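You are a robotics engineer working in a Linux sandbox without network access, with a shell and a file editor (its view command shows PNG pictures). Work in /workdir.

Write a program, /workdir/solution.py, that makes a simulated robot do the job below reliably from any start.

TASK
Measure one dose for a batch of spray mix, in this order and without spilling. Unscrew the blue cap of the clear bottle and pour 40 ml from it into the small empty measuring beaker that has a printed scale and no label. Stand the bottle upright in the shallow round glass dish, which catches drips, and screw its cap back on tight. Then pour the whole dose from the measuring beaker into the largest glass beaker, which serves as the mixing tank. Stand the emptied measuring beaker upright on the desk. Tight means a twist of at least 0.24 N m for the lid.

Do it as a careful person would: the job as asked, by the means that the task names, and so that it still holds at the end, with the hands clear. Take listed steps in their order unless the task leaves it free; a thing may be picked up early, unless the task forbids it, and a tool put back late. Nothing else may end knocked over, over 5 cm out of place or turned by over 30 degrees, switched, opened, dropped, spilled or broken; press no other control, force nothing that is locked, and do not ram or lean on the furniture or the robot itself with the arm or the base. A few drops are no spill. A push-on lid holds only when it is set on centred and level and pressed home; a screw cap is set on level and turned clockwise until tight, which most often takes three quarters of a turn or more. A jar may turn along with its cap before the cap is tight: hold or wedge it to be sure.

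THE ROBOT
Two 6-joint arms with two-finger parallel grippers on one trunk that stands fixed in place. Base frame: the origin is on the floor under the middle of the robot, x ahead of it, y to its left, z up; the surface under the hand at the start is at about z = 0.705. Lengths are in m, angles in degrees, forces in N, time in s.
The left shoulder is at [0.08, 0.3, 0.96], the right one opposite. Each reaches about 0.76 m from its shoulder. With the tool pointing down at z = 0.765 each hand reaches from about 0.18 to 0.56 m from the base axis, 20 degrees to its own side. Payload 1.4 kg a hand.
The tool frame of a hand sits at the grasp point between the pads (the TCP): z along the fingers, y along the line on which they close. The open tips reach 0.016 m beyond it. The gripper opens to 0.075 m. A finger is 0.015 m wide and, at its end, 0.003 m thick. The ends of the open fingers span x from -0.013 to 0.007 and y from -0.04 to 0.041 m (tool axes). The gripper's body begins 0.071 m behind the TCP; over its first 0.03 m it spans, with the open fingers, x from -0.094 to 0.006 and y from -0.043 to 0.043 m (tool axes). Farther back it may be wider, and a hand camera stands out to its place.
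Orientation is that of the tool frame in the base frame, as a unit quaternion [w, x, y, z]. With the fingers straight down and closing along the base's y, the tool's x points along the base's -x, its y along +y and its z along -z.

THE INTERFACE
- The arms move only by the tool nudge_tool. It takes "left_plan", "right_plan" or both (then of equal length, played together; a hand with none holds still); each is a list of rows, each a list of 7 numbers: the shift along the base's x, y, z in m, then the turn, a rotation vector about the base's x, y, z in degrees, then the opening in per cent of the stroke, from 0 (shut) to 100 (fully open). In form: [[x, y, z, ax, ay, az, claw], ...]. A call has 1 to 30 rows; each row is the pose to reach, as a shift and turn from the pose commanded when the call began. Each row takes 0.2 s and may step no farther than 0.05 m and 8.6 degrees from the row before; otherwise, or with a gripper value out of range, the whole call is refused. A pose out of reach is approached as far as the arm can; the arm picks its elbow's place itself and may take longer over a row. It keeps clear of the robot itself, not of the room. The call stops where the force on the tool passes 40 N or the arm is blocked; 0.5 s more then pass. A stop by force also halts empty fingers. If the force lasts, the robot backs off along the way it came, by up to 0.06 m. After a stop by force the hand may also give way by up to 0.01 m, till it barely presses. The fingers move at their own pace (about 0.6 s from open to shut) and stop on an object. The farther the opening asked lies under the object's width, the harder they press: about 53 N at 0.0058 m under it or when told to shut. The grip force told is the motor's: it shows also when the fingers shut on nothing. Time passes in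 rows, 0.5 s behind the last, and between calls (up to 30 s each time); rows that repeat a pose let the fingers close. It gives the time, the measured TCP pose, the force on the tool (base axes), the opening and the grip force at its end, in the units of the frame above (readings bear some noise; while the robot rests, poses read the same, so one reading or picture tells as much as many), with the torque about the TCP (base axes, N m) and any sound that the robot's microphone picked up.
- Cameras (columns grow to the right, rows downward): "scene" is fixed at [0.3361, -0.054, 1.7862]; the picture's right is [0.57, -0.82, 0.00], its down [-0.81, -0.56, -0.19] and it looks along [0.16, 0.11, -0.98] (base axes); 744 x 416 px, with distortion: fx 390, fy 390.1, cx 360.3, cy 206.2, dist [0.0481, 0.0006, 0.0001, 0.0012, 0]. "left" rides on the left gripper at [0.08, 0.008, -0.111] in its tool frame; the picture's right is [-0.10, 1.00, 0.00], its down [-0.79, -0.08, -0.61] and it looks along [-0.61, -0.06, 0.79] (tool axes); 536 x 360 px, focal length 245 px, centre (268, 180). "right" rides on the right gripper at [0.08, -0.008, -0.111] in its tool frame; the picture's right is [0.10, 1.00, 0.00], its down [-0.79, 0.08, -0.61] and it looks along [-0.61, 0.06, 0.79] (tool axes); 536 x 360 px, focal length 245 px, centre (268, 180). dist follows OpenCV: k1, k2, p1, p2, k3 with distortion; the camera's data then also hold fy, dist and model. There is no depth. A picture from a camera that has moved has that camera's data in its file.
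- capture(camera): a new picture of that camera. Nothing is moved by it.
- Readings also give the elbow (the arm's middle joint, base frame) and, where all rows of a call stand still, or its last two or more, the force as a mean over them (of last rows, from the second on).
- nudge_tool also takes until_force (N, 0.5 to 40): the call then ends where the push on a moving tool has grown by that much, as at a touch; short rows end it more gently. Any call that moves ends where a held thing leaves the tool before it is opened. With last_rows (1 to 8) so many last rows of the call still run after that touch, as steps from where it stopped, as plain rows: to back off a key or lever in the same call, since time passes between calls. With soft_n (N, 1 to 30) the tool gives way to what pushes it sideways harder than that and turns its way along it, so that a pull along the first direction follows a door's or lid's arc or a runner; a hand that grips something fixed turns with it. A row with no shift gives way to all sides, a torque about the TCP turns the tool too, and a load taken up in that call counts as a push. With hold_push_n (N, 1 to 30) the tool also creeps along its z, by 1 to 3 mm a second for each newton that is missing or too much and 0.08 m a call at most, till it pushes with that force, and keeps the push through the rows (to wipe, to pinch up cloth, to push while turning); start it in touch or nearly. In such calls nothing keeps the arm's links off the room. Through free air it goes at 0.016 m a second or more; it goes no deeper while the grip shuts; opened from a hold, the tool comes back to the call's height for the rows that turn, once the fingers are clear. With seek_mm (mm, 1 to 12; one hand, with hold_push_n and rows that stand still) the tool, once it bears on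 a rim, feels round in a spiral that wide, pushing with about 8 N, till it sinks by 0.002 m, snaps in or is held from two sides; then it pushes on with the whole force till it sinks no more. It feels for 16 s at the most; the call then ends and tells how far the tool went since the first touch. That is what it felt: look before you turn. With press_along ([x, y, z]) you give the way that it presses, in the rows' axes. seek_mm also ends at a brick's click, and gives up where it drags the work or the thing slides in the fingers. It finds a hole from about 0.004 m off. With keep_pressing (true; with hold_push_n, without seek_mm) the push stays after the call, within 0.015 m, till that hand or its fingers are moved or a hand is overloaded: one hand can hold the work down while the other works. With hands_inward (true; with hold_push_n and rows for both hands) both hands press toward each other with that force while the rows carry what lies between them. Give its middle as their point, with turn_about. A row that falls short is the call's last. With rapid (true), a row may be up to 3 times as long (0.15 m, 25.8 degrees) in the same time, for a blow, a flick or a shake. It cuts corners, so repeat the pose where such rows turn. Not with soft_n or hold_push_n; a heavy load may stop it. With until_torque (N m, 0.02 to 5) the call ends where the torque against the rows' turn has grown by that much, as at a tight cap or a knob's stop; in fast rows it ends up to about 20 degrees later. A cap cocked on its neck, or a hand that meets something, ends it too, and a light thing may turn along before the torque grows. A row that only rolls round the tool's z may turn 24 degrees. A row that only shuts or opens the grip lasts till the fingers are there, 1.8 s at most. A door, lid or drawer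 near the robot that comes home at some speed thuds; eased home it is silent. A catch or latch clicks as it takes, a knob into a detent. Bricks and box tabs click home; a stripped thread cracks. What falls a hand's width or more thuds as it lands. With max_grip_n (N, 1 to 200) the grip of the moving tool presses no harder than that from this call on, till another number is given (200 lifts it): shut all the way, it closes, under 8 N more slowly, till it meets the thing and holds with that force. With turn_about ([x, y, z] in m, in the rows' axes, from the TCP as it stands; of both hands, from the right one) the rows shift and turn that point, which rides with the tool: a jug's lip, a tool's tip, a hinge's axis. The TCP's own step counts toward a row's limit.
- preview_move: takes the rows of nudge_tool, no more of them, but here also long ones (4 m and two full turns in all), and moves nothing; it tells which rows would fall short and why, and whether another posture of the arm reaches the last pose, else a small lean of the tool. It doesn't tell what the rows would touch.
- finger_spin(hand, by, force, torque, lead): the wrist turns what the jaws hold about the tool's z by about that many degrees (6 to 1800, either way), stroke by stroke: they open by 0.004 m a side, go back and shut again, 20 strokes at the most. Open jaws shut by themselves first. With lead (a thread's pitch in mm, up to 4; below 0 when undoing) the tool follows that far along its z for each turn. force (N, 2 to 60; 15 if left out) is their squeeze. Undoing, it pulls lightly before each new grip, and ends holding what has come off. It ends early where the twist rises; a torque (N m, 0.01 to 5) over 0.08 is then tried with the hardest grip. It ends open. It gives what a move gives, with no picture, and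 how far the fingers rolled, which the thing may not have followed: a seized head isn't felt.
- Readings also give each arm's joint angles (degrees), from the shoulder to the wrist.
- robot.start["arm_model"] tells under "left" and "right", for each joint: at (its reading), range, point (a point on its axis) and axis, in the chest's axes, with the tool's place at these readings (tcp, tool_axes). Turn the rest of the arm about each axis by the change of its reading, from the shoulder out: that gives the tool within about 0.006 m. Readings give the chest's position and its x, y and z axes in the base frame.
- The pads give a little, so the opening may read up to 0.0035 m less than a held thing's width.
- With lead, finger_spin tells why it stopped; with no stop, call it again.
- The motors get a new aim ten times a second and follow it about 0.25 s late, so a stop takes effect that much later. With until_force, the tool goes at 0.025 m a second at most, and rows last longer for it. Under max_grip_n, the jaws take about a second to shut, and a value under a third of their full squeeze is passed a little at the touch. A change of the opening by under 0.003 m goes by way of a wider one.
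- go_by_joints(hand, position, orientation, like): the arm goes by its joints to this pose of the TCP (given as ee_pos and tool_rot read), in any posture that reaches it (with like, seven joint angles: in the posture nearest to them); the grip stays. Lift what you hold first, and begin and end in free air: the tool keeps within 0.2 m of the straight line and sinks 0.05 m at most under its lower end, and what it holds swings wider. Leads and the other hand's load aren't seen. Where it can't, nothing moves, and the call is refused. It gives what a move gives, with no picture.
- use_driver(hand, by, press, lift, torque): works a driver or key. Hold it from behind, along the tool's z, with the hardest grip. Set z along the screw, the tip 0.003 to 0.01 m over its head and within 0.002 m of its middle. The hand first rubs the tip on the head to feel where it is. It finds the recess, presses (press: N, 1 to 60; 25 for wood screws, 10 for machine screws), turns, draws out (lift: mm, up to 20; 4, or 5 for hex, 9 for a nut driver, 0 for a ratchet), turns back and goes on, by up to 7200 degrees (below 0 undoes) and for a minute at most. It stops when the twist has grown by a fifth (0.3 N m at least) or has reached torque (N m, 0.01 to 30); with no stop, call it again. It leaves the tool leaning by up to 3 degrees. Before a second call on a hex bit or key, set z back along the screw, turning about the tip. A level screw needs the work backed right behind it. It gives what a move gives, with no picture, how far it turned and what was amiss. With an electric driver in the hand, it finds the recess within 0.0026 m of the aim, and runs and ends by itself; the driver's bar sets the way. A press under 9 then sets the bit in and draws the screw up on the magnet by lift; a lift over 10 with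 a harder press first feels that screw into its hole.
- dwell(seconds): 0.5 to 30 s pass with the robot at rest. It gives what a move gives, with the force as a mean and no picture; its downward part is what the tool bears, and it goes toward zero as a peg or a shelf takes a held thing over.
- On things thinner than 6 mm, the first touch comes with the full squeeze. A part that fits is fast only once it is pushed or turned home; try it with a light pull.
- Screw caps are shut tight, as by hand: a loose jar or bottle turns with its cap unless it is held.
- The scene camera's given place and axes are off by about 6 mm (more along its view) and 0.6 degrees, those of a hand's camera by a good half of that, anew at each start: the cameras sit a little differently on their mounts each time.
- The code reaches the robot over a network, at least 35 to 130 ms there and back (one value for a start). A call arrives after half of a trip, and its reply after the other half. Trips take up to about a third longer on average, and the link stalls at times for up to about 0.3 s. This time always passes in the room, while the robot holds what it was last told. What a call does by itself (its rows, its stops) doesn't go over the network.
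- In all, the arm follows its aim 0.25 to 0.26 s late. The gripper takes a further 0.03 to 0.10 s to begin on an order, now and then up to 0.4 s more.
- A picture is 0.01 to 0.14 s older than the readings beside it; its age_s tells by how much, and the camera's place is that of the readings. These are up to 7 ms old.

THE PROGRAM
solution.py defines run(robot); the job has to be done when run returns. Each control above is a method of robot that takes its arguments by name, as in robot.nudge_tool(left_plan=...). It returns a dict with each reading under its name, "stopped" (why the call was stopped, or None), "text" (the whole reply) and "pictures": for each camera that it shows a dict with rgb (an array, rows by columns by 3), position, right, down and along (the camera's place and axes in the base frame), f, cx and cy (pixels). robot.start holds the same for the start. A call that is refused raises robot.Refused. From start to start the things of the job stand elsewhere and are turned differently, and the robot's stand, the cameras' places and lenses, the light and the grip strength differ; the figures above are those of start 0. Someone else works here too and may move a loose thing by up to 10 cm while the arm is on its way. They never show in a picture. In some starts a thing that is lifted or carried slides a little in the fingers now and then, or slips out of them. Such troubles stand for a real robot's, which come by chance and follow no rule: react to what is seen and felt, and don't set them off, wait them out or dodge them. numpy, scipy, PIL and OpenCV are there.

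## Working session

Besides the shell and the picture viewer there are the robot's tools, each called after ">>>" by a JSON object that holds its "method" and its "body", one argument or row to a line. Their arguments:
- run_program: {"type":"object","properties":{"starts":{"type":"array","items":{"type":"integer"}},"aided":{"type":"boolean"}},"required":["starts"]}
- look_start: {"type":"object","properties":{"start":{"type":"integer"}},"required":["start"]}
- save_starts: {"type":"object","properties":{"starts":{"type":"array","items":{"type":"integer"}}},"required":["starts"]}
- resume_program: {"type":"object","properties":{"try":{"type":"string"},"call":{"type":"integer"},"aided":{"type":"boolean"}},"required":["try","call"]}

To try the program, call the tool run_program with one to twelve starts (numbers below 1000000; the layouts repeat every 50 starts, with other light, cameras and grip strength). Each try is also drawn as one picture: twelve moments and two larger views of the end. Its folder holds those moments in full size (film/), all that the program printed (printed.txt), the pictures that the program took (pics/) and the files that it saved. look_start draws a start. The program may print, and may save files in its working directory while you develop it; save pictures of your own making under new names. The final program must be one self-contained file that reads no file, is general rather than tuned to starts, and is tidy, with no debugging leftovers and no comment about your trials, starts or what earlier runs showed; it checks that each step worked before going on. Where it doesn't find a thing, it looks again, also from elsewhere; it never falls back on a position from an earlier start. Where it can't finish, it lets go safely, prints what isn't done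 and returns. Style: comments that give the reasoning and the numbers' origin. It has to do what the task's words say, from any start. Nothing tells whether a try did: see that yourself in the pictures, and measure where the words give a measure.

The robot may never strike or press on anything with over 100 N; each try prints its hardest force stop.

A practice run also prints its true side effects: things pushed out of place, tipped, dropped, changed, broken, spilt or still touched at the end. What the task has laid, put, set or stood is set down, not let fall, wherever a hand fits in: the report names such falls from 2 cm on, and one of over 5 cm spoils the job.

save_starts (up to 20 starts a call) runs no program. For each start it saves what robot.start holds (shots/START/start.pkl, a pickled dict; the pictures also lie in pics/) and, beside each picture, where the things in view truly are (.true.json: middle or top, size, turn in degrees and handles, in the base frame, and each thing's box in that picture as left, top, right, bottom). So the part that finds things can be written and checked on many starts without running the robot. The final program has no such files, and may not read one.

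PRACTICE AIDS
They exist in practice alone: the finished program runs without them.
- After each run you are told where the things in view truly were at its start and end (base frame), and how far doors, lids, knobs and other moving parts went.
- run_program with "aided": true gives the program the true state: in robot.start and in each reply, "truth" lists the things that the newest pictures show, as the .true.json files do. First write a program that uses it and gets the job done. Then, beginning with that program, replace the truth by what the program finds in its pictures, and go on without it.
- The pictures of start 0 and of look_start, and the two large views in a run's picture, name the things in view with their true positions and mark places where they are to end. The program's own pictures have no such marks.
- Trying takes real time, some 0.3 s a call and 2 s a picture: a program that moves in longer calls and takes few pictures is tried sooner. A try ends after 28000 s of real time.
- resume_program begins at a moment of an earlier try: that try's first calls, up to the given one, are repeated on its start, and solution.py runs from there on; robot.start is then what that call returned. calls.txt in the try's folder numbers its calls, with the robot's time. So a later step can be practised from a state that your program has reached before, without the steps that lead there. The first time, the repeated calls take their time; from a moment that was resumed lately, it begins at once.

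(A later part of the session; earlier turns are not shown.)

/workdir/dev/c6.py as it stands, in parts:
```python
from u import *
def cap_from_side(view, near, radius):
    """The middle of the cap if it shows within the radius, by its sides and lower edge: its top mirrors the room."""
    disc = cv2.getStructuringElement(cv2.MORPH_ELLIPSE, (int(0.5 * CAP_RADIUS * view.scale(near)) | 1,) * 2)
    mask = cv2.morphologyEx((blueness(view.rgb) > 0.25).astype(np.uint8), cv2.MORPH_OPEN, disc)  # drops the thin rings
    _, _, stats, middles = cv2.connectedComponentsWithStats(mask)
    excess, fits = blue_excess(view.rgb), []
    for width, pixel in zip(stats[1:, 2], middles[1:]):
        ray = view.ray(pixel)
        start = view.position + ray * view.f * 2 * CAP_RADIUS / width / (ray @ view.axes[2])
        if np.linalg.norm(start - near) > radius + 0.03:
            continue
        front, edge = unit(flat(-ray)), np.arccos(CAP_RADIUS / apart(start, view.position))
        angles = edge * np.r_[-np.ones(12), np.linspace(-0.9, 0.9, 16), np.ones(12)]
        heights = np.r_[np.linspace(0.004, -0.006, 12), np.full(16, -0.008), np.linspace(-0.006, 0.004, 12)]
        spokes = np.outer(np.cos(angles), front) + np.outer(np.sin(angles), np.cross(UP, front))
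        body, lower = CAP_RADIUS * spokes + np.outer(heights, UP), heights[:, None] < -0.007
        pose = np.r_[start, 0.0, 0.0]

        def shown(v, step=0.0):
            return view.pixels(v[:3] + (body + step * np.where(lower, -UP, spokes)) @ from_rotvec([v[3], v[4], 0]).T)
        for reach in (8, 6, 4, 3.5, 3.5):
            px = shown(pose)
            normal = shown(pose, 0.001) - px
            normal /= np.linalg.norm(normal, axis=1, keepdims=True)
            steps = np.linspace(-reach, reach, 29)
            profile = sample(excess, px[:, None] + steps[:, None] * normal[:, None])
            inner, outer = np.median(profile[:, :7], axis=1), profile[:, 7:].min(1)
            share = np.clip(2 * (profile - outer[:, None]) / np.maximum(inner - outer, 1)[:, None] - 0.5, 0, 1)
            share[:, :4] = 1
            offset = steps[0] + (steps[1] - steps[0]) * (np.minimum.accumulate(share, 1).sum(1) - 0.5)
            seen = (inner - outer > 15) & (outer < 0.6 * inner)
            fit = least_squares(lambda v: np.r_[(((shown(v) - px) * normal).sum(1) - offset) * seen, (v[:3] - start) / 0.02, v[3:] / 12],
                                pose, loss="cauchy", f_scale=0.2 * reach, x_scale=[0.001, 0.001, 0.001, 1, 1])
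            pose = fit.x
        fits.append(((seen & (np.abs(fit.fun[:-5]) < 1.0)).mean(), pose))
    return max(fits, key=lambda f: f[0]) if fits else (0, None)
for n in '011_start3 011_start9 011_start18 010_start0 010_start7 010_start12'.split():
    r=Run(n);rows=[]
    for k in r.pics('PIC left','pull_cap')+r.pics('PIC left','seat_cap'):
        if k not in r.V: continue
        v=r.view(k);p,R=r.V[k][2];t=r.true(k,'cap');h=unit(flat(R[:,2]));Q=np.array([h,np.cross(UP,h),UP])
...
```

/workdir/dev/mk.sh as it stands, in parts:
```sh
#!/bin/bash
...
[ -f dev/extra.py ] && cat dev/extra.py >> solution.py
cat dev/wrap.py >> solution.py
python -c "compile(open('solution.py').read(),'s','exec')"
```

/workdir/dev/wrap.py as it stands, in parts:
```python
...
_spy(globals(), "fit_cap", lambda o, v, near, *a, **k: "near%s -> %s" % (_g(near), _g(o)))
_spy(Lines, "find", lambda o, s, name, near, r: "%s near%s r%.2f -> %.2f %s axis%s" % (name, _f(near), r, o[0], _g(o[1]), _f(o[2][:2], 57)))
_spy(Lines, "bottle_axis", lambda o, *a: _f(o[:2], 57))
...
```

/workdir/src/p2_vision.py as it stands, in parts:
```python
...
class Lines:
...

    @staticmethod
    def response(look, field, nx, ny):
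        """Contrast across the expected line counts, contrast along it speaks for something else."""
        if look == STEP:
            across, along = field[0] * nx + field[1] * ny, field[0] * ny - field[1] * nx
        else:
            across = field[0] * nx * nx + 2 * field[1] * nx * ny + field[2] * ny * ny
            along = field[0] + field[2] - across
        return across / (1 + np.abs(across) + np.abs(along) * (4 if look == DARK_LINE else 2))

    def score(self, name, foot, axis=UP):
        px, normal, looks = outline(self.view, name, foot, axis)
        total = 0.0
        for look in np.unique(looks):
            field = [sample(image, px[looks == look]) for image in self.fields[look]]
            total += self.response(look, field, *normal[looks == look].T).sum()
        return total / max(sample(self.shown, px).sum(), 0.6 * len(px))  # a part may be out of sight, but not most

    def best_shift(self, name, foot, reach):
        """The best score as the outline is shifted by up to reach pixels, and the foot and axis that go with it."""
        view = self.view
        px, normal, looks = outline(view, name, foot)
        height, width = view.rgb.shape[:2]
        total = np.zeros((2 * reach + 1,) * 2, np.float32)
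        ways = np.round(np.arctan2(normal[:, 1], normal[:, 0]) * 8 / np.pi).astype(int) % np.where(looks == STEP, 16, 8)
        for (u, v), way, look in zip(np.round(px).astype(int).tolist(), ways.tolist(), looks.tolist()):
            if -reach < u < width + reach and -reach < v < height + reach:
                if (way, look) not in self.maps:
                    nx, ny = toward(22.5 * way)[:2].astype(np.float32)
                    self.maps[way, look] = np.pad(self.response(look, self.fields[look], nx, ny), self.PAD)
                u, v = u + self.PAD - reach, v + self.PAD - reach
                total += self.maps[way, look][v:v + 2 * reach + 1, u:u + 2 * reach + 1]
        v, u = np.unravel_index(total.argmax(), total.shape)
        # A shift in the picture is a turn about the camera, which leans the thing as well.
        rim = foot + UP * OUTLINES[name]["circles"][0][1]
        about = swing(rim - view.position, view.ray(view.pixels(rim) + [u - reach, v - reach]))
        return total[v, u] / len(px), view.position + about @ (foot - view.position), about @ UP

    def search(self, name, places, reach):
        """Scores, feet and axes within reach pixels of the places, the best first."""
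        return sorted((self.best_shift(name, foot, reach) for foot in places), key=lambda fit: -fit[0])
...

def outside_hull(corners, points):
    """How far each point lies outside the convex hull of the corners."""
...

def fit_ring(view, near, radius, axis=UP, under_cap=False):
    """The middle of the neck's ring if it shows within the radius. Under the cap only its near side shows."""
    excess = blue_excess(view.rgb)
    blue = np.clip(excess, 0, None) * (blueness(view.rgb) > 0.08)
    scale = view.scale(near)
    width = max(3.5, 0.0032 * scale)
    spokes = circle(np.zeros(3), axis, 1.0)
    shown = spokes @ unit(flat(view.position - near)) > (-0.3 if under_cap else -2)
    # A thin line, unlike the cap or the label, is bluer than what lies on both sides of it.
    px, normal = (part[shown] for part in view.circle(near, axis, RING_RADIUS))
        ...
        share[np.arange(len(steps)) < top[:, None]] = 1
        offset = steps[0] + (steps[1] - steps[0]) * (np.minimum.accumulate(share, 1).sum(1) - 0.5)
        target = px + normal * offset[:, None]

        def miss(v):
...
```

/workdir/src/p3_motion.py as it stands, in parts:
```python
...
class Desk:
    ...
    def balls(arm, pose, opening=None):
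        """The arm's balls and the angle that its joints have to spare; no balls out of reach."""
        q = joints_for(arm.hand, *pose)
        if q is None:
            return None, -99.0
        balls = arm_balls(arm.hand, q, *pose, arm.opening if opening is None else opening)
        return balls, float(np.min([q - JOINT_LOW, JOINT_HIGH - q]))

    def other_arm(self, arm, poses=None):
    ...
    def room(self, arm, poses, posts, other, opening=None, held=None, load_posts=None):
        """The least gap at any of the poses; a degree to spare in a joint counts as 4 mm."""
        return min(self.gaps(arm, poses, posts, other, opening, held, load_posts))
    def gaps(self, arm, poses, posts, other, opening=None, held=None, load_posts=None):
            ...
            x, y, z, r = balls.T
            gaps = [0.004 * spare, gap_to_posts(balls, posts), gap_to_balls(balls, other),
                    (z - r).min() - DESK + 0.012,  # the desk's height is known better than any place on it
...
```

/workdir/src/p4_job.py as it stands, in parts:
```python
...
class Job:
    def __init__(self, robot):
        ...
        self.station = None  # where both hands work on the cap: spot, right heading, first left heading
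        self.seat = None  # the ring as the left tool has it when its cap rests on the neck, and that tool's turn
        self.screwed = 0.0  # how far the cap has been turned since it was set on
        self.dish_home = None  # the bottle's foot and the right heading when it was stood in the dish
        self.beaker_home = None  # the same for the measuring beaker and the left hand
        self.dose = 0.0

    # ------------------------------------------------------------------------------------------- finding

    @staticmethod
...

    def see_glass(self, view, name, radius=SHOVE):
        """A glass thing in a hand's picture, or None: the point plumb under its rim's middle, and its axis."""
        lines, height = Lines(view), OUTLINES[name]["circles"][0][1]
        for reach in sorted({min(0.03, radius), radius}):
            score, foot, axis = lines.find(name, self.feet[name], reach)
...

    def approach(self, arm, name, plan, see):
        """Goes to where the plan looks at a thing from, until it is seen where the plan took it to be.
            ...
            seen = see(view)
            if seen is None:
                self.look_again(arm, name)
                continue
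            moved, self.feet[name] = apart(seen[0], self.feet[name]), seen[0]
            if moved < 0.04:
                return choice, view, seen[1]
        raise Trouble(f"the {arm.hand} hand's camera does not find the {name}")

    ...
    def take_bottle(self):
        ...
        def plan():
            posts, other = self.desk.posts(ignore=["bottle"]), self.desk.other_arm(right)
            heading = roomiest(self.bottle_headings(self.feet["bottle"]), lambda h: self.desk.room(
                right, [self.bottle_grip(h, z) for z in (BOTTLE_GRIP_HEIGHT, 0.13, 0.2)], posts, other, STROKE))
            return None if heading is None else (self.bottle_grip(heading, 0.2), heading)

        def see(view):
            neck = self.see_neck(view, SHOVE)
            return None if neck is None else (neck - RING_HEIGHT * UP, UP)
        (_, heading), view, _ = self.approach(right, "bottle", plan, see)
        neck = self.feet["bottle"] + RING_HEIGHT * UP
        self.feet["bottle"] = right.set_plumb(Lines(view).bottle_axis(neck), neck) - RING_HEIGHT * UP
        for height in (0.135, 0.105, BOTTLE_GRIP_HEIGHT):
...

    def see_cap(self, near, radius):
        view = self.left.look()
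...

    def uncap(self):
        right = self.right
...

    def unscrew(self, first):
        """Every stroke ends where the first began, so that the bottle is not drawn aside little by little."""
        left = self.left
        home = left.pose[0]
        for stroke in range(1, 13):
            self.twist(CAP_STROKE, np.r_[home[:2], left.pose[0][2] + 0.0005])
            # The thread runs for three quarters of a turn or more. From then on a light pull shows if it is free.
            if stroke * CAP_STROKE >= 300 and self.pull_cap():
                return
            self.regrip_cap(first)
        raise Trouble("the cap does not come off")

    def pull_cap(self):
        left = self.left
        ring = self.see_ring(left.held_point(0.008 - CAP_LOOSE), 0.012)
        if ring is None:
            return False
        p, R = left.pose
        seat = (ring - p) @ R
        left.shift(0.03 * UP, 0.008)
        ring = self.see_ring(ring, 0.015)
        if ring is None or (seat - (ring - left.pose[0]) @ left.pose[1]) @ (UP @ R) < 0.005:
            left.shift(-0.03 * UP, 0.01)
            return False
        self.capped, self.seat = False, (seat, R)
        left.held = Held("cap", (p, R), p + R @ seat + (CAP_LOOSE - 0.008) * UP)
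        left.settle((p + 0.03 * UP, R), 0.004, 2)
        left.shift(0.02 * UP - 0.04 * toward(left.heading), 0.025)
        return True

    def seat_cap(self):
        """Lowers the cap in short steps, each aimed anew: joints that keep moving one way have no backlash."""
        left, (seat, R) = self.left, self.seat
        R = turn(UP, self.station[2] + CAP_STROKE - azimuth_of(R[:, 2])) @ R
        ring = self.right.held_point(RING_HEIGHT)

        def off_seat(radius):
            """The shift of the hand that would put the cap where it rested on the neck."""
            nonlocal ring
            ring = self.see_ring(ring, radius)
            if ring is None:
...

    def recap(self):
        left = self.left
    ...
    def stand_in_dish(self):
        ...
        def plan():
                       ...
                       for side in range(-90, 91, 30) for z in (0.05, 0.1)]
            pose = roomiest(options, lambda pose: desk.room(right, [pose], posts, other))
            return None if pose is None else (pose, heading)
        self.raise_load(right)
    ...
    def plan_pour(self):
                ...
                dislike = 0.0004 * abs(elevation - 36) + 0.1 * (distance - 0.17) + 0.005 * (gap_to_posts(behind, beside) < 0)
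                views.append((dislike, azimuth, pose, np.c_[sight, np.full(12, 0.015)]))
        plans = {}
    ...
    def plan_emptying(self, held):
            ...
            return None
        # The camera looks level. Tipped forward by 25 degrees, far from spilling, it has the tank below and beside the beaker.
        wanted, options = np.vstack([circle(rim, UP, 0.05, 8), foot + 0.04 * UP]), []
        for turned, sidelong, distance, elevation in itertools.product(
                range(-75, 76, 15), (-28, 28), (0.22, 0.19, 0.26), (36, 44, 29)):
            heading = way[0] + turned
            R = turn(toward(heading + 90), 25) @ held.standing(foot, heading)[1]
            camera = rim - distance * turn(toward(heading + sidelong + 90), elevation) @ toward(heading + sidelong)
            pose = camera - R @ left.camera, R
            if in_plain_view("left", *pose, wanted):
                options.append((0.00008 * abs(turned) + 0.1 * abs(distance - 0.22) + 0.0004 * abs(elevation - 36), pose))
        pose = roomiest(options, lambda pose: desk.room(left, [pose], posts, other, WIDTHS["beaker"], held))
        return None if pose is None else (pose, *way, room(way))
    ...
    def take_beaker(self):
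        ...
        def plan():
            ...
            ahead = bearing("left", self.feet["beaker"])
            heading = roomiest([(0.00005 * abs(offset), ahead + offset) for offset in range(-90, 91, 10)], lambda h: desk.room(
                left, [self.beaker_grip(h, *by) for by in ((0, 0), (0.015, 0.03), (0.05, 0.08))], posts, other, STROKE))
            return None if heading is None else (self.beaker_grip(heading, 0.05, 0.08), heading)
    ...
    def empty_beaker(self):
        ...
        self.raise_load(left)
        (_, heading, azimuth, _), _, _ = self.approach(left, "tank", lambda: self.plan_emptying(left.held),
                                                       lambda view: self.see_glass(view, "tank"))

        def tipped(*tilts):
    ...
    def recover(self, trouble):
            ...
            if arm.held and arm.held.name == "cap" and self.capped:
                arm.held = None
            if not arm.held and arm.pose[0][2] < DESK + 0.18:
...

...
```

```bash
cd /workdir; python - <<'E'
p='src/p2_vision.py';s=open(p).read()
s=s.replace('''def fit_ring(view, near, radius, axis=UP, under_cap=False):
    """The middle of the neck's ring if it shows within the radius. Under the cap only its near side shows."""
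    excess = blue_excess(view.rgb)
    blue = np.clip(excess, 0, None) * (blueness(view.rgb) > 0.08)
    scale = view.scale(near)
    width = max(3.5, 0.0032 * scale)
    spokes = circle(np.zeros(3), axis, 1.0)
    shown = spokes @ unit(flat(view.position - near)) > (-0.3 if under_cap else -2)
''','''def cap_from_side(view, near, radius):
    """The middle of the cap if it shows within the radius, by its sides and lower edge: its top mirrors the room."""
    disc = cv2.getStructuringElement(cv2.MORPH_ELLIPSE, (int(0.5 * CAP_RADIUS * view.scale(near)) | 1,) * 2)
    mask = cv2.morphologyEx((blueness(view.rgb) > 0.25).astype(np.uint8), cv2.MORPH_OPEN, disc)  # drops thin rings
    _, _, stats, middles = cv2.connectedComponentsWithStats(mask)
    excess, fits = blue_excess(view.rgb), []
    for width, pixel in zip(stats[1:, 2], middles[1:]):
        ray = view.ray(pixel)
        start = view.position + ray * view.f * 2 * CAP_RADIUS / width / (ray @ view.axes[2])
        if np.linalg.norm(start - near) > radius + 0.03:
            continue
        front, edge = unit(flat(-ray)), np.arccos(CAP_RADIUS / apart(start, view.position))
        angles = edge * np.r_[-np.ones(12), np.linspace(-0.8, 0.8, 16), np.ones(12)]
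        heights = np.r_[np.linspace(0.004, -0.006, 12), np.full(16, -0.008), np.linspace(-0.006, 0.004, 12)]
        spokes = np.outer(np.cos(angles), front) + np.outer(np.sin(angles), np.cross(UP, front))
        body, outs = CAP_RADIUS * spokes + np.outer(heights, UP), np.where(heights[:, None] < -0.007, -UP, spokes)

        def shown(v, swell=0.0):
            return view.pixels(v[:3] + (body + swell * outs) @ turn(front, v[3]).T)
        pose = np.r_[start, 0.0]
        for reach in (8, 6, 4, 3.5, 3.5):
            px, steps = shown(pose), np.linspace(-reach, reach, 29)
            normal = np.array([unit(v) for v in shown(pose, 0.001) - px])
            profile = sample(excess, px[:, None] + steps[:, None] * normal[:, None])
            inner, outer = np.median(profile[:, :7], axis=1), profile[:, 7:].min(1)
            share = np.clip(2 * (profile - outer[:, None]) / np.maximum(inner - outer, 1)[:, None] - 0.5, 0, 1)
            share[:, :4] = 1
            offset, seen = falling_edge(steps, share), (inner - outer > 15) & (outer < 0.6 * inner)

            def miss(v):
                return np.r_[(((shown(v) - px) * normal).sum(1) - offset) * seen, (v[:3] - start) / 0.02, v[3] / 12]
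            fit = least_squares(miss, pose, loss="cauchy", f_scale=0.2 * reach, x_scale=[0.001, 0.001, 0.001, 1])
            pose = fit.x
        share = np.mean(seen & (np.abs(fit.fun[:-4]) < 1.0))
        if share > 0.6 and np.linalg.norm(pose[:3] - near) < radius:
            fits.append((share, pose[:3]))
    return max(fits, key=lambda fit: fit[0])[1] if fits else None


def fit_ring(view, near, radius, axis=UP, cap=None):
    """The middle of the neck's ring if it shows within the radius. From beside the cap only its near side counts."""
    excess = blue_excess(view.rgb)
    blue = np.clip(excess, 0, None) * (blueness(view.rgb) > 0.08)
    scale = view.scale(near)
    width = max(3.5, 0.0032 * scale)
    spokes = circle(np.zeros(3), axis, 1.0)
    shown = spokes @ unit(flat(view.position - near)) > (-2 if cap is None else -0.3)
    if cap is not None:
        blue[view.behind(cap, UP, CAP_RADIUS, 0.008)] = 0
''')
s=s.replace('''        offset = steps[0] + (steps[1] - steps[0]) * (np.minimum.accumulate(share, 1).sum(1) - 0.5)
        target = px + normal * offset[:, None]
''','''        target = px + normal * falling_edge(steps, share)[:, None]
''')
s=s.replace('''def outside_hull(corners, points):''','''def falling_edge(steps, share):
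    """Where along the steps each row of shares first falls from 1 to 0."""
    return steps[0] + (steps[1] - steps[0]) * (np.minimum.accumulate(share, 1).sum(1) - 0.5)


def outside_hull(corners, points):''')
open(p,'w').write(s)

p='src/p3_motion.py';s=open(p).read()
s=s.replace('''        """The arm's balls and the angle that its joints have to spare; no balls out of reach."""
        q = joints_for(arm.hand, *pose)
        if q is None:
            return None, -99.0
        balls = arm_balls(arm.hand, q, *pose, arm.opening if opening is None else opening)
        return balls, float(np.min([q - JOINT_LOW, JOINT_HIGH - q]))
''','''        """The arm's balls, or None out of reach, and the way that it has to spare; a joint's degree counts as 4 mm."""
        q = joints_for(arm.hand, *pose)
        if q is None:
            return None, -0.1
        balls = arm_balls(arm.hand, q, *pose, arm.opening if opening is None else opening)
        # A nearly straight arm magnifies its backlash, so what it could still stretch counts too.
        stretch = UPPER_ARM + FOREARM - abs(UPPER_ARM + FOREARM * np.exp(1j * np.radians(q[2] - FOREARM_BEND)))
        return balls, min(stretch + 0.003, 0.004 * np.min([q - JOINT_LOW, JOINT_HIGH - q]))
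''')
s=s.replace('"""The least gap at any of the poses; a degree to spare in a joint counts as 4 mm."""','"""The least gap at any of the poses."""')
s=s.replace('gaps = [0.004 * spare, gap_to_posts','gaps = [spare, gap_to_posts')
open(p,'w').write(s)

p='src/p4_job.py';s=open(p).read()
a=s.index('    def see_cap(self, near, radius):');b=s.index('    def uncap(self):')
s=s[:a]+'''    @staticmethod
    def see_cap(view, near, radius):
        cap = cap_from_side(view, near, radius)
        if cap is None:
            raise Trouble("the left hand's camera does not find the cap")
        return cap

    def grip_cap(self, cap, heading):
        """Brings the left hand round the cap by sight, as its readings hide the joints' backlash, and shuts it.

        Gives how far off the hand was at first.
        """
        left, misses = self.left, []
        for _ in range(4):
            cap = self.see_cap(left.look(), cap, 0.045)
            misses.append(self.cap_grip(cap, heading)[0] - left.pose[0])
            if np.linalg.norm(misses[-1]) < 0.003:
                break
            left.settle(self.cap_grip(cap, heading), 0.002, 2)
        left.shut_on("cap", cap - 0.008 * UP)
        return misses[0]

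    def reach_for_cap(self, heading):
        left, cap = self.left, self.right.held_point(RING_HEIGHT + CAP_TIGHT)
        before = self.cap_grip(cap + 0.035 * (UP - toward(heading)), heading)
        self.desk.travel(left, before)
        left.settle(before, 0.003, 2)
        left.wait(0.9)
        self.grip_cap(cap, heading)

    def twist(self, angle, end, pace=7.5, **options):
        """Turns the left hand about the upright while its TCP goes to end; tells whether that was stopped."""
        p, R = self.left.pose
        shares = np.linspace(0, 1, int(np.ceil(abs(angle) / pace)) + 1)[1:]
        return self.left.play([(p + share * (end - p), turn(UP, share * angle) @ R) for share in shares], **options)

    def regrip_cap(self, heading, drift=0.0):
        """Turning back, the soft arm drifts the same way each time; gives the shift that would have made up for it."""
        left = self.left
        cap = left.held_point(0.008)
        left.open(CAP_CLAW)
        self.twist(heading - left.heading, left.pose[0] + drift, 8.4)
        return np.clip(drift + 0.8 * self.grip_cap(cap, heading), -0.02, 0.02)

'''+s[b:]
a=s.index('    def unscrew(self, first):');b=s.index('    def recap(self):')
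s=s[:a]+'''    def unscrew(self, first):
        """Every stroke ends where the first began, so that the bottle is not drawn aside little by little."""
        left = self.left
        home, drift = left.pose[0], 0.0
        for stroke in range(1, 13):
            self.twist(CAP_STROKE, np.r_[home[:2], left.pose[0][2] + 0.0005])
            # The thread runs for three quarters of a turn or more. From then on a light pull shows if it is free.
            if stroke * CAP_STROKE >= 300 and self.pull_cap():
                return
            drift = self.regrip_cap(first, drift)
        raise Trouble("the cap does not come off")

    def pull_cap(self):
        """Notes how the cap rests on the neck and lifts it; tells whether it has come off."""
        left = self.left
        view = left.look()
        cap = self.see_cap(view, left.held_point(0.008), 0.015)
        ring = fit_ring(view, cap - CAP_LOOSE * UP, 0.005, cap=cap)
        if ring is None or np.linalg.norm(cap - CAP_LOOSE * UP - ring) > 0.004:
            ring = cap - CAP_LOOSE * UP
        (p, R), rest, offset = left.pose, cap - ring, ring - self.right.held_point(RING_HEIGHT)
        left.held = Held("cap", (p, R), cap - 0.008 * UP)
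        left.shift(0.03 * UP, 0.008)
        ring = fit_ring(left.look(), ring, 0.02, cap=left.held_point(0.008))
        if ring is None or (left.held_point(0.008) - ring - rest)[2] < 0.005:
            left.shift(-0.03 * UP, 0.01)
            return False
        self.capped, self.seat = False, (rest @ R, R, offset)
        left.settle((p + 0.03 * UP, R), 0.004, 2)
        left.shift(0.02 * UP - 0.04 * toward(left.heading), 0.025)
        return True

    def seat_cap(self):
        """Lowers the cap in short steps, each aimed anew: joints that keep moving one way have no backlash."""
        left, (rest, R, offset) = self.left, self.seat
        R = turn(UP, self.station[2] + CAP_STROKE - azimuth_of(R[:, 2])) @ R
        ring = self.right.held_point(RING_HEIGHT) + offset

        def off_seat(radius):
            """The shift of the hand that would put the cap where it rested on the neck."""
            nonlocal ring
            view = left.look()
            cap = self.see_cap(view, left.held_point(0.008), 0.015)
            ring = fit_ring(view, ring, radius, cap=cap)
            if ring is None:
                raise Trouble("the left hand's camera does not find the bottle's neck")
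            return ring + left.pose[1] @ rest - cap
        above = ring + 0.045 * UP + R @ (rest - left.held.foot - 0.008 * left.held.axis), R
        self.desk.travel(left, above)
        # Range is what a camera judges worst, so further tries aim a little short and a little long.
        for bias in (0.0, 0.0, 0.002, -0.002):
            left.settle(above, 0.004, 2)
            left.wait(0.9)
            for _ in range(14):
                miss = off_seat(0.035)
                across, height = flat(miss) + bias * toward(left.heading), -miss[2]
                # The cap's skirt meets the neck 9 mm above its seat, so it comes down to that within a funnel.
                if height < 0.0135 and np.linalg.norm(across) < 0.0012:
                    break
                funnel = 0.011 + np.clip(1.5 * (np.linalg.norm(across) - 0.002), 0.0, 0.012)
                down = np.clip(height - funnel, -0.012 if funnel > 0.014 else 0.0, 0.008)
                left.play([(left.pose[0] + across * (height > 0.008 or funnel < 0.014) - down * UP, R)])
            above = raised(left.pose, 0.025)
            if np.linalg.norm(across) > 0.003:
                continue
            left.shift(-(height + 0.004) * UP, 0.004)
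            if -off_seat(0.015)[2] < 0.003:
                return
            left.play([left.pose] * 3, may_stop=True, hold_push_n=5, seek_mm=4, press_along=[0, 0, -1])
            if -off_seat(0.015)[2] < 0.003:
                return
        raise Trouble("the cap does not go over the neck")

    def screw_tight(self, heading):
        """Tight is where a second grip, too, meets the torque at once."""
        left, right = self.left, self.right
        home, drift, stopped = left.pose[0], 0.0, False
        for _ in range(13):
            before, stopped_before = left.heading - right.heading, stopped
            stopped = self.twist(-CAP_STROKE, np.r_[home[:2], left.pose[0][2] - 0.0015], 7.5 if self.screwed < 170 else 4.0,
                                 may_stop=True, until_torque=CAP_TORQUE)
            turned = before - (left.heading - right.heading)
            self.screwed += turned
            if stopped and stopped_before and turned < 22:
                return
            drift = self.regrip_cap(heading, drift)
        raise Trouble("the cap turns without getting tight")

'''+s[b:]
s=s.replace('''        self.seat = None  # the ring as the left tool has it when its cap rests on the neck, and that tool's turn
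''','''        self.seat = None  # as the cap came off: from ring to cap in the left tool, that tool's turn, the arms' disagreement
''')
s=s.replace('''        self.dose = 0.0

''','''        self.dose = 0.0
        self.blind = []  # poses from which the thing sought did not show

''')
s=s.replace('''    def see_glass(self, view, name, radius=SHOVE):
        """A glass thing in a hand's picture, or None: the point plumb under its rim's middle, and its axis."""
        lines, height = Lines(view), OUTLINES[name]["circles"][0][1]
''','''    def see_glass(self, view, name, radius=SHOVE, hidden=False):
        """A glass thing in a hand's picture, or None: the point plumb under its rim's middle, and its axis."""
        lines, height = Lines(view, hidden), OUTLINES[name]["circles"][0][1]
''')
s=s.replace('''    def approach(self, arm, name, plan, see):''','''    def stale(self, pose):
        """The dislike of looking once more from where nothing showed."""
        return 0.02 * any(strides(pose, old, 0.05, 12.0) < 1 for old in self.blind)

    def approach(self, arm, name, plan, see):''')
s=s.replace('''            if seen is None:
                self.look_again(arm, name)
                continue
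            moved, self.feet[name] = apart(seen[0], self.feet[name]), seen[0]
''','''            if seen is None:
                self.blind.append(choice[0])
                self.look_again(arm, name)
                continue
            self.blind.clear()
            moved, self.feet[name] = apart(seen[0], self.feet[name]), seen[0]
''')
s=s.replace('''            heading = roomiest(self.bottle_headings(self.feet["bottle"]), lambda h: self.desk.room(
''','''            options = [(dislike + self.stale(self.bottle_grip(h, 0.2)), h) for dislike, h in self.bottle_headings(self.feet["bottle"])]
            heading = roomiest(options, lambda h: self.desk.room(
''')
s=s.replace('''            pose = roomiest(options, lambda pose: desk.room(right, [pose], posts, other))
''','''            pose = roomiest([(dislike + self.stale(pose), pose) for dislike, pose in options],
                            lambda pose: desk.room(right, [pose], posts, other))
''')
s=s.replace('views.append((dislike, azimuth, pose,','views.append((dislike + self.stale(pose), azimuth, pose,')
s=s.replace('''            heading = roomiest([(0.00005 * abs(offset), ahead + offset) for offset in range(-90, 91, 10)], lambda h: desk.room(
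''','''            options = [(0.00005 * abs(offset) + self.stale(self.beaker_grip(ahead + offset, 0.05, 0.08)), ahead + offset)
                       for offset in range(-90, 91, 10)]
            heading = roomiest(options, lambda h: desk.room(
''')
s=s.replace('''        # The camera looks level. Tipped forward by 25 degrees, far from spilling, it has the tank below and beside the beaker.
        wanted, options = np.vstack([circle(rim, UP, 0.05, 8), foot + 0.04 * UP]), []
        for turned, sidelong, distance, elevation in itertools.product(
                range(-75, 76, 15), (-28, 28), (0.22, 0.19, 0.26), (36, 44, 29)):
            heading = way[0] + turned
            R = turn(toward(heading + 90), 25) @ held.standing(foot, heading)[1]
''','''        # The camera looks level. Tipped forward by 28 degrees, far from spilling, it has the tank below and beside the beaker.
        wanted, options = np.vstack([circle(rim, UP, 0.05, 8), foot]), []
        for turned, sidelong, distance, elevation in itertools.product(
                range(-75, 76, 15), (-31, 31), (0.25, 0.22, 0.28), (30, 36, 24)):
            heading = way[0] + turned
            R = turn(toward(heading + 90), 28) @ held.standing(foot, heading)[1]
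''')
s=s.replace('''                options.append((0.00008 * abs(turned) + 0.1 * abs(distance - 0.22) + 0.0004 * abs(elevation - 36), pose))
''','''                dislike = 0.00008 * abs(turned) + 0.1 * abs(distance - 0.25) + 0.0004 * abs(elevation - 30)
                options.append((dislike + self.stale(pose), pose))
''')
s=s.replace('''        (_, heading, azimuth, _), _, _ = self.approach(left, "tank", lambda: self.plan_emptying(left.held),
                                                       lambda view: self.see_glass(view, "tank"))
''','''
        def see(view):
            beaker = view.behind(left.held_point(0.036), left.pose[1] @ left.held.axis, 0.029, 0.039)
            return self.see_glass(view, "tank", hidden=beaker)
        (_, heading, azimuth, _), _, _ = self.approach(left, "tank", lambda: self.plan_emptying(left.held), see)
''')
s=s.replace('''                arm.held = None
            if not arm.held and''','''                arm.held = None
            elif arm.held and arm.held.name == "cap" and apart(arm.pose[0], self.feet["bottle"]) < 0.06:
                arm.lift(0.04)
            if not arm.held and''')
open(p,'w').write(s)
p='dev/wrap.py';s=open(p).read()
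s=s.replace('_spy(Lines, "find"','_spy(globals(), "cap_from_side", lambda o, v, near, *a, **k: "near%s -> %s" % (_g(near), _g(o)))\n_spy(Lines, "find"')
open(p,'w').write(s)
E
cat dev/mock.py | head -90
```

```text
"""Kinematic mock: checks planning and flow for all layouts, with perfect vision."""
import sys,pickle,time,traceback
import numpy as np
for _f in ('p1_geometry','p2_vision','p3_motion','p3b_dose','p4_job'): exec(compile(open('/workdir/src/%s.py'%_f).read(),_f,'exec'))
N=dict(beaker="one hundred millilitre beaker", dish="petri dish", tank="large beaker",bottle="working methanol bottle")
LAY=pickle.load(open('/workdir/dev/lay.pk','rb'))
class Mock:
    class Refused(Exception): pass
    def __init__(s,T):
        s.T={k:v.copy() for k,v in T.items()};s.t=0;s.calls=0;s.pics=0;s.minspare=99;s.vol=0;s.low={}
        s.cmd={h:(np.array([.4,-.3*sd,.885]),tool_frame(0,0)) for h,sd in SIDE.items()};s.at=dict(s.cmd);s.op={h:.075 for h in SIDE};s.hold={h:None for h in SIDE}
        s.twist=0;s.capfree=False;s.start=s.reply();s.start['pictures']={h:None for h in SIDE}
    def reply(s,stopped=None):
        r=dict(stopped=stopped,time=s.t,text='')
        for h in SIDE:
            x,y,z,w=Rotation.from_matrix(s.at[h][1]).as_quat();r[h+'_ee_pos']=list(s.at[h][0]);r[h+'_tool_rot']=[w,x,y,z];r[h+'_opening']=s.op[h]
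        return r
    def capture(s,camera): s.pics+=1;return {'pictures':{camera:None}}
    def ring(s):
        if s.hold['right']: p,R=s.at['right'];return p+R@(s.hold['right'][1]+RING_HEIGHT*s.hold['right'][2])
        return s.T['bottle']+RING_HEIGHT*UP
    def nudge_tool(s,**kw):
        s.calls+=1;stop=None
        for h in SIDE:
            rows=kw.get(h+'_plan')
            if not rows: continue
            assert len(rows)<=30;p0,R0=prev=s.cmd[h]
            for r in rows:
                pose=(p0+r[:3],from_rotvec(r[3:6])@R0)
                assert strides(prev,pose,.05,8.6)<=1,('row too long',r)
                q=joints_for(h,*pose);sp=-99 if q is None else np.min([q-JOINT_LOW,JOINT_HIGH-q]);s.minspare=min(s.minspare,sp)
                if h=='left' and s.hold[h] and s.hold[h][0]=='cap' and not s.capfree:
                    s.twist+=rotvec(pose[1]@prev[1].T)[2]
                    if s.twist<0 and 'until_torque' in kw: s.twist=0;stop='torque';pose=prev;break
                prev=pose;s.t+=.2
            s.cmd[h]=prev;p,R=prev;p=p.copy()
            if h=='left' and s.capfree and s.job.in_dish and (s.ring()-p-R@s.job.seat[0])[2]>0: p=p+(s.ring()-p-R@s.job.seat[0]);s.cmd[h]=(p,R);s.capfree=False
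            elif s.hold[h] and s.hold[h][0]=='cap' and s.twist>290 and rows[-1][2]>.02: s.capfree=True
            if s.hold[h] and s.hold[h][0]!='cap':
                f=p+R@s.hold[h][1];fl=DESK+(.004 if apart(f,s.T['dish'])<.012 or s.job.in_dish and s.hold[h][0]=='bottle' else 0);p[2]+=max(0,fl-f[2]);s.T[s.hold[h][0]]=p+R@s.hold[h][1]
                if s.job.in_dish and h=='right': s.T['dish']=on_desk(f)
            s.at[h]=(p,R);c=rows[-1][6]
            if c>0: s.hold[h]=None;s.op[h]=.075*c/100
            elif not s.hold[h]:
                s.t+=.8
                n='bottle' if h=='right' else 'cap' if apart(p,s.T['bottle'])<.02 else 'beaker'
                s.op[h]=WIDTHS[n]-.002;s.hold[h]=(n,(s.T.get(n,p)-p)@R,UP@R)
            if h=='right' and s.hold[h]: D=max(1e-6,8*(angle_between(R@s.hold[h][2],UP)-86.5)-s.vol);s.vol+=D-(D**-.5+.12)**-2
        s.t+=.5
        return s.reply(stop)
M=None
class FV:
    def __init__(s,pic,position=None,axes=None): s.position=position
class FL:
    def __init__(s,v): pass
    def bottle_axis(s,n): return UP
    def find(s,name,near,r): return (.6 if apart(near,M.T[name])<r+.01 else 0),M.T[name].copy(),UP
    def refine(s,name,f,a): return (.6 if apart(f,M.T[name])<.01 else 0),M.T[name].copy(),UP
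class FG(Gauge):
    def __init__(s,v,rim,axis): s.rim,s.axis=rim,axis
    def volume(s): return M.vol if M.vol>8 and not M.job.beaker_home else None
View,Lines,Gauge=FV,FL,FG
camera_place=lambda h,p: CAMERA_PLACE[h]
fit_cap=lambda v,near,r,shape,axis=UP: M.ring()+CAP_TIGHT*UP
fit_ring=lambda v,near,r,axis=UP,under_cap=False: M.ring()
def survey(self):
    for arm in (self.left,self.right): arm.follow([self.aside(arm)])
    self.feet.update({k:v.copy() for k,v in M.T0.items()});places=np.array(list(self.feet.values()))
    self.desk.back=max(M.T0['beaker'][0]+.15,places[:,0].max()+.075);self.desk.wall=min(Desk.WALL_Y,places[:,1].min()-.28);self.desk.front=M.T0['beaker'][0]-.15
Job.survey=survey
def ffa(self,view,name,near=None): self.feet[name]=M.T[name].copy()
Job.find_from_above=ffa
_init=Job.__init__
def init(self,r): _init(self,r);r.job=self
Job.__init__=init
_roomiest=roomiest;LOG=[]
def roomiest(options,room,**kw):
    t=time.time();o=_roomiest(options,room,**kw);who=sys._getframe(1).f_code.co_qualname.replace('Job.','').replace('.<locals>','').replace('Desk.','')
    LOG.append((who,None if o is None else room(o),time.time()-t,o));return o
def one(T0,T=None,verbose=False):
    global M
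    M=Mock(T or T0);M.T0=T0;LOG.clear();import io,contextlib;out=io.StringIO();t=time.time()
    with contextlib.redirect_stdout(out):
        try: run(M)
        except Exception: print(traceback.format_exc()[-700:])
    worst={}
    for w,r,dt,o in LOG:
        if r is not None and not w.endswith('.room'): worst[w]=min(worst.get(w,1),r)
    st=M.job.station
    txt=out.getvalue().replace('The job is done.','').replace('The measuring beaker holds ','').replace('\n',' ')
```

```bash
cd /workdir; python - <<'E'
p='dev/mock.py';s=open(p).read()
s=s.replace("""and (s.ring()-p-R@s.job.seat[0])[2]>0: p=p+(s.ring()-p-R@s.job.seat[0]);""","""and (s.ring()+CAP_LOOSE*UP-p-R@s.hold[h][1])[2]>0: p=p+(s.ring()+CAP_LOOSE*UP-p-R@s.hold[h][1]);""")
s=s.replace("(s.T.get(n,p)-p)@R","(s.T.get(n,s.ring()+CAP_LOOSE*UP)-p)@R")
s=s.replace("    def __init__(s,pic,position=None,axes=None): s.position=position\n","    def __init__(s,pic,position=None,axes=None): s.position=position\n    def behind(s,*a): return False\n")
s=s.replace("def __init__(s,v): pass","def __init__(s,v,h=None): pass")
s=s.replace("fit_ring=lambda v,near,r,axis=UP,under_cap=False: M.ring()","fit_ring=lambda v,near,r,axis=UP,cap=None: M.ring()\ncap_from_side=lambda v,near,r: M.at['left'][0]+M.at['left'][1]@M.hold['left'][1] if M.hold['left'] else M.ring()+CAP_LOOSE*UP")
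open(p,'w').write(s)
E
time python dev/mock.py 2>&1 | cut -c1-230
```

```text
0 39.9 ml.   t256 c154 p52 cpu1 spare15 W(0.43,-0.11) drag0.12 plan_station:19 plan_emptying:17
1 39.9 ml.   t267 c162 p53 cpu2 spare17 W(0.36,-0.16) drag0.22 plan_emptying:17
2 39.9 ml.   t256 c156 p52 cpu1 spare6 W(0.38,-0.14) drag0.15 take_beaker.plan:17 plan_emptying:17
3 39.9 ml.   t266 c158 p52 cpu1 spare8 W(0.38,-0.14) drag0.26 plan_emptying:17
4 39.9 ml.   t264 c160 p53 cpu1 spare15 W(0.38,-0.14) drag0.19 take_bottle.plan:18 plan_emptying:17
5 39.9 ml.   t267 c158 p52 cpu1 spare6 W(0.42,-0.08) drag0.25 plan_emptying:17
6 39.9 ml.   t259 c152 p52 cpu1 spare20 W(0.38,-0.14) drag0.23 plan_emptying:17
7 39.9 ml.   t260 c156 p52 cpu1 spare8 W(0.38,-0.16) drag0.17 plan_emptying:17
8 39.9 ml.   t265 c160 p53 cpu2 spare7 W(0.38,-0.14) drag0.20 plan_emptying:17
9 39.9 ml.   t262 c160 p53 cpu1 spare10 W(0.42,-0.16) drag0.20 plan_station:7 take_beaker.plan:18 plan_emptying:17
10 39.9 ml.   t257 c156 p52 cpu1 spare9 W(0.40,-0.12) drag0.17 plan_emptying:17
11 39.9 ml.   t260 c156 p52 cpu1 spare17 W(0.38,-0.14) drag0.20 plan_emptying:17
12 39.9 ml.   t260 c158 p53 cpu1 spare5 W(0.42,-0.10) drag0.13 plan_emptying:17
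13 39.9 ml.   t258 c154 p52 cpu1 spare8 W(0.38,-0.14) drag0.14 plan_emptying:17
14 39.9 ml.   t252 c152 p52 cpu1 spare21 W(0.36,-0.16) drag0.04 plan_station:12 plan_emptying:17
15 39.9 ml.   t261 c156 p52 cpu1 spare17 W(0.38,-0.14) drag0.16 plan_emptying:17
16 39.9 ml.   t259 c160 p53 cpu2 spare3 W(0.42,-0.10) drag0.17 plan_pour:11 plan_emptying:6
17 39.9 ml.   t245 c144 p51 cpu2 spare12 W(0.40,-0.10) drag0.11 plan_emptying:17
18 39.9 ml.   t271 c160 p52 cpu1 spare20 W(0.38,-0.14) drag0.31 plan_emptying:17
19 39.9 ml.   t265 c158 p52 cpu1 spare14 W(0.38,-0.14) drag0.27 plan_emptying:17
real	0m28.534s
user	0m28.468s
sys	0m0.212s
```

```bash
cd /workdir; ls dev/extra.py 2>/dev/null; dev/mk.sh
```

```text
(no output)
```

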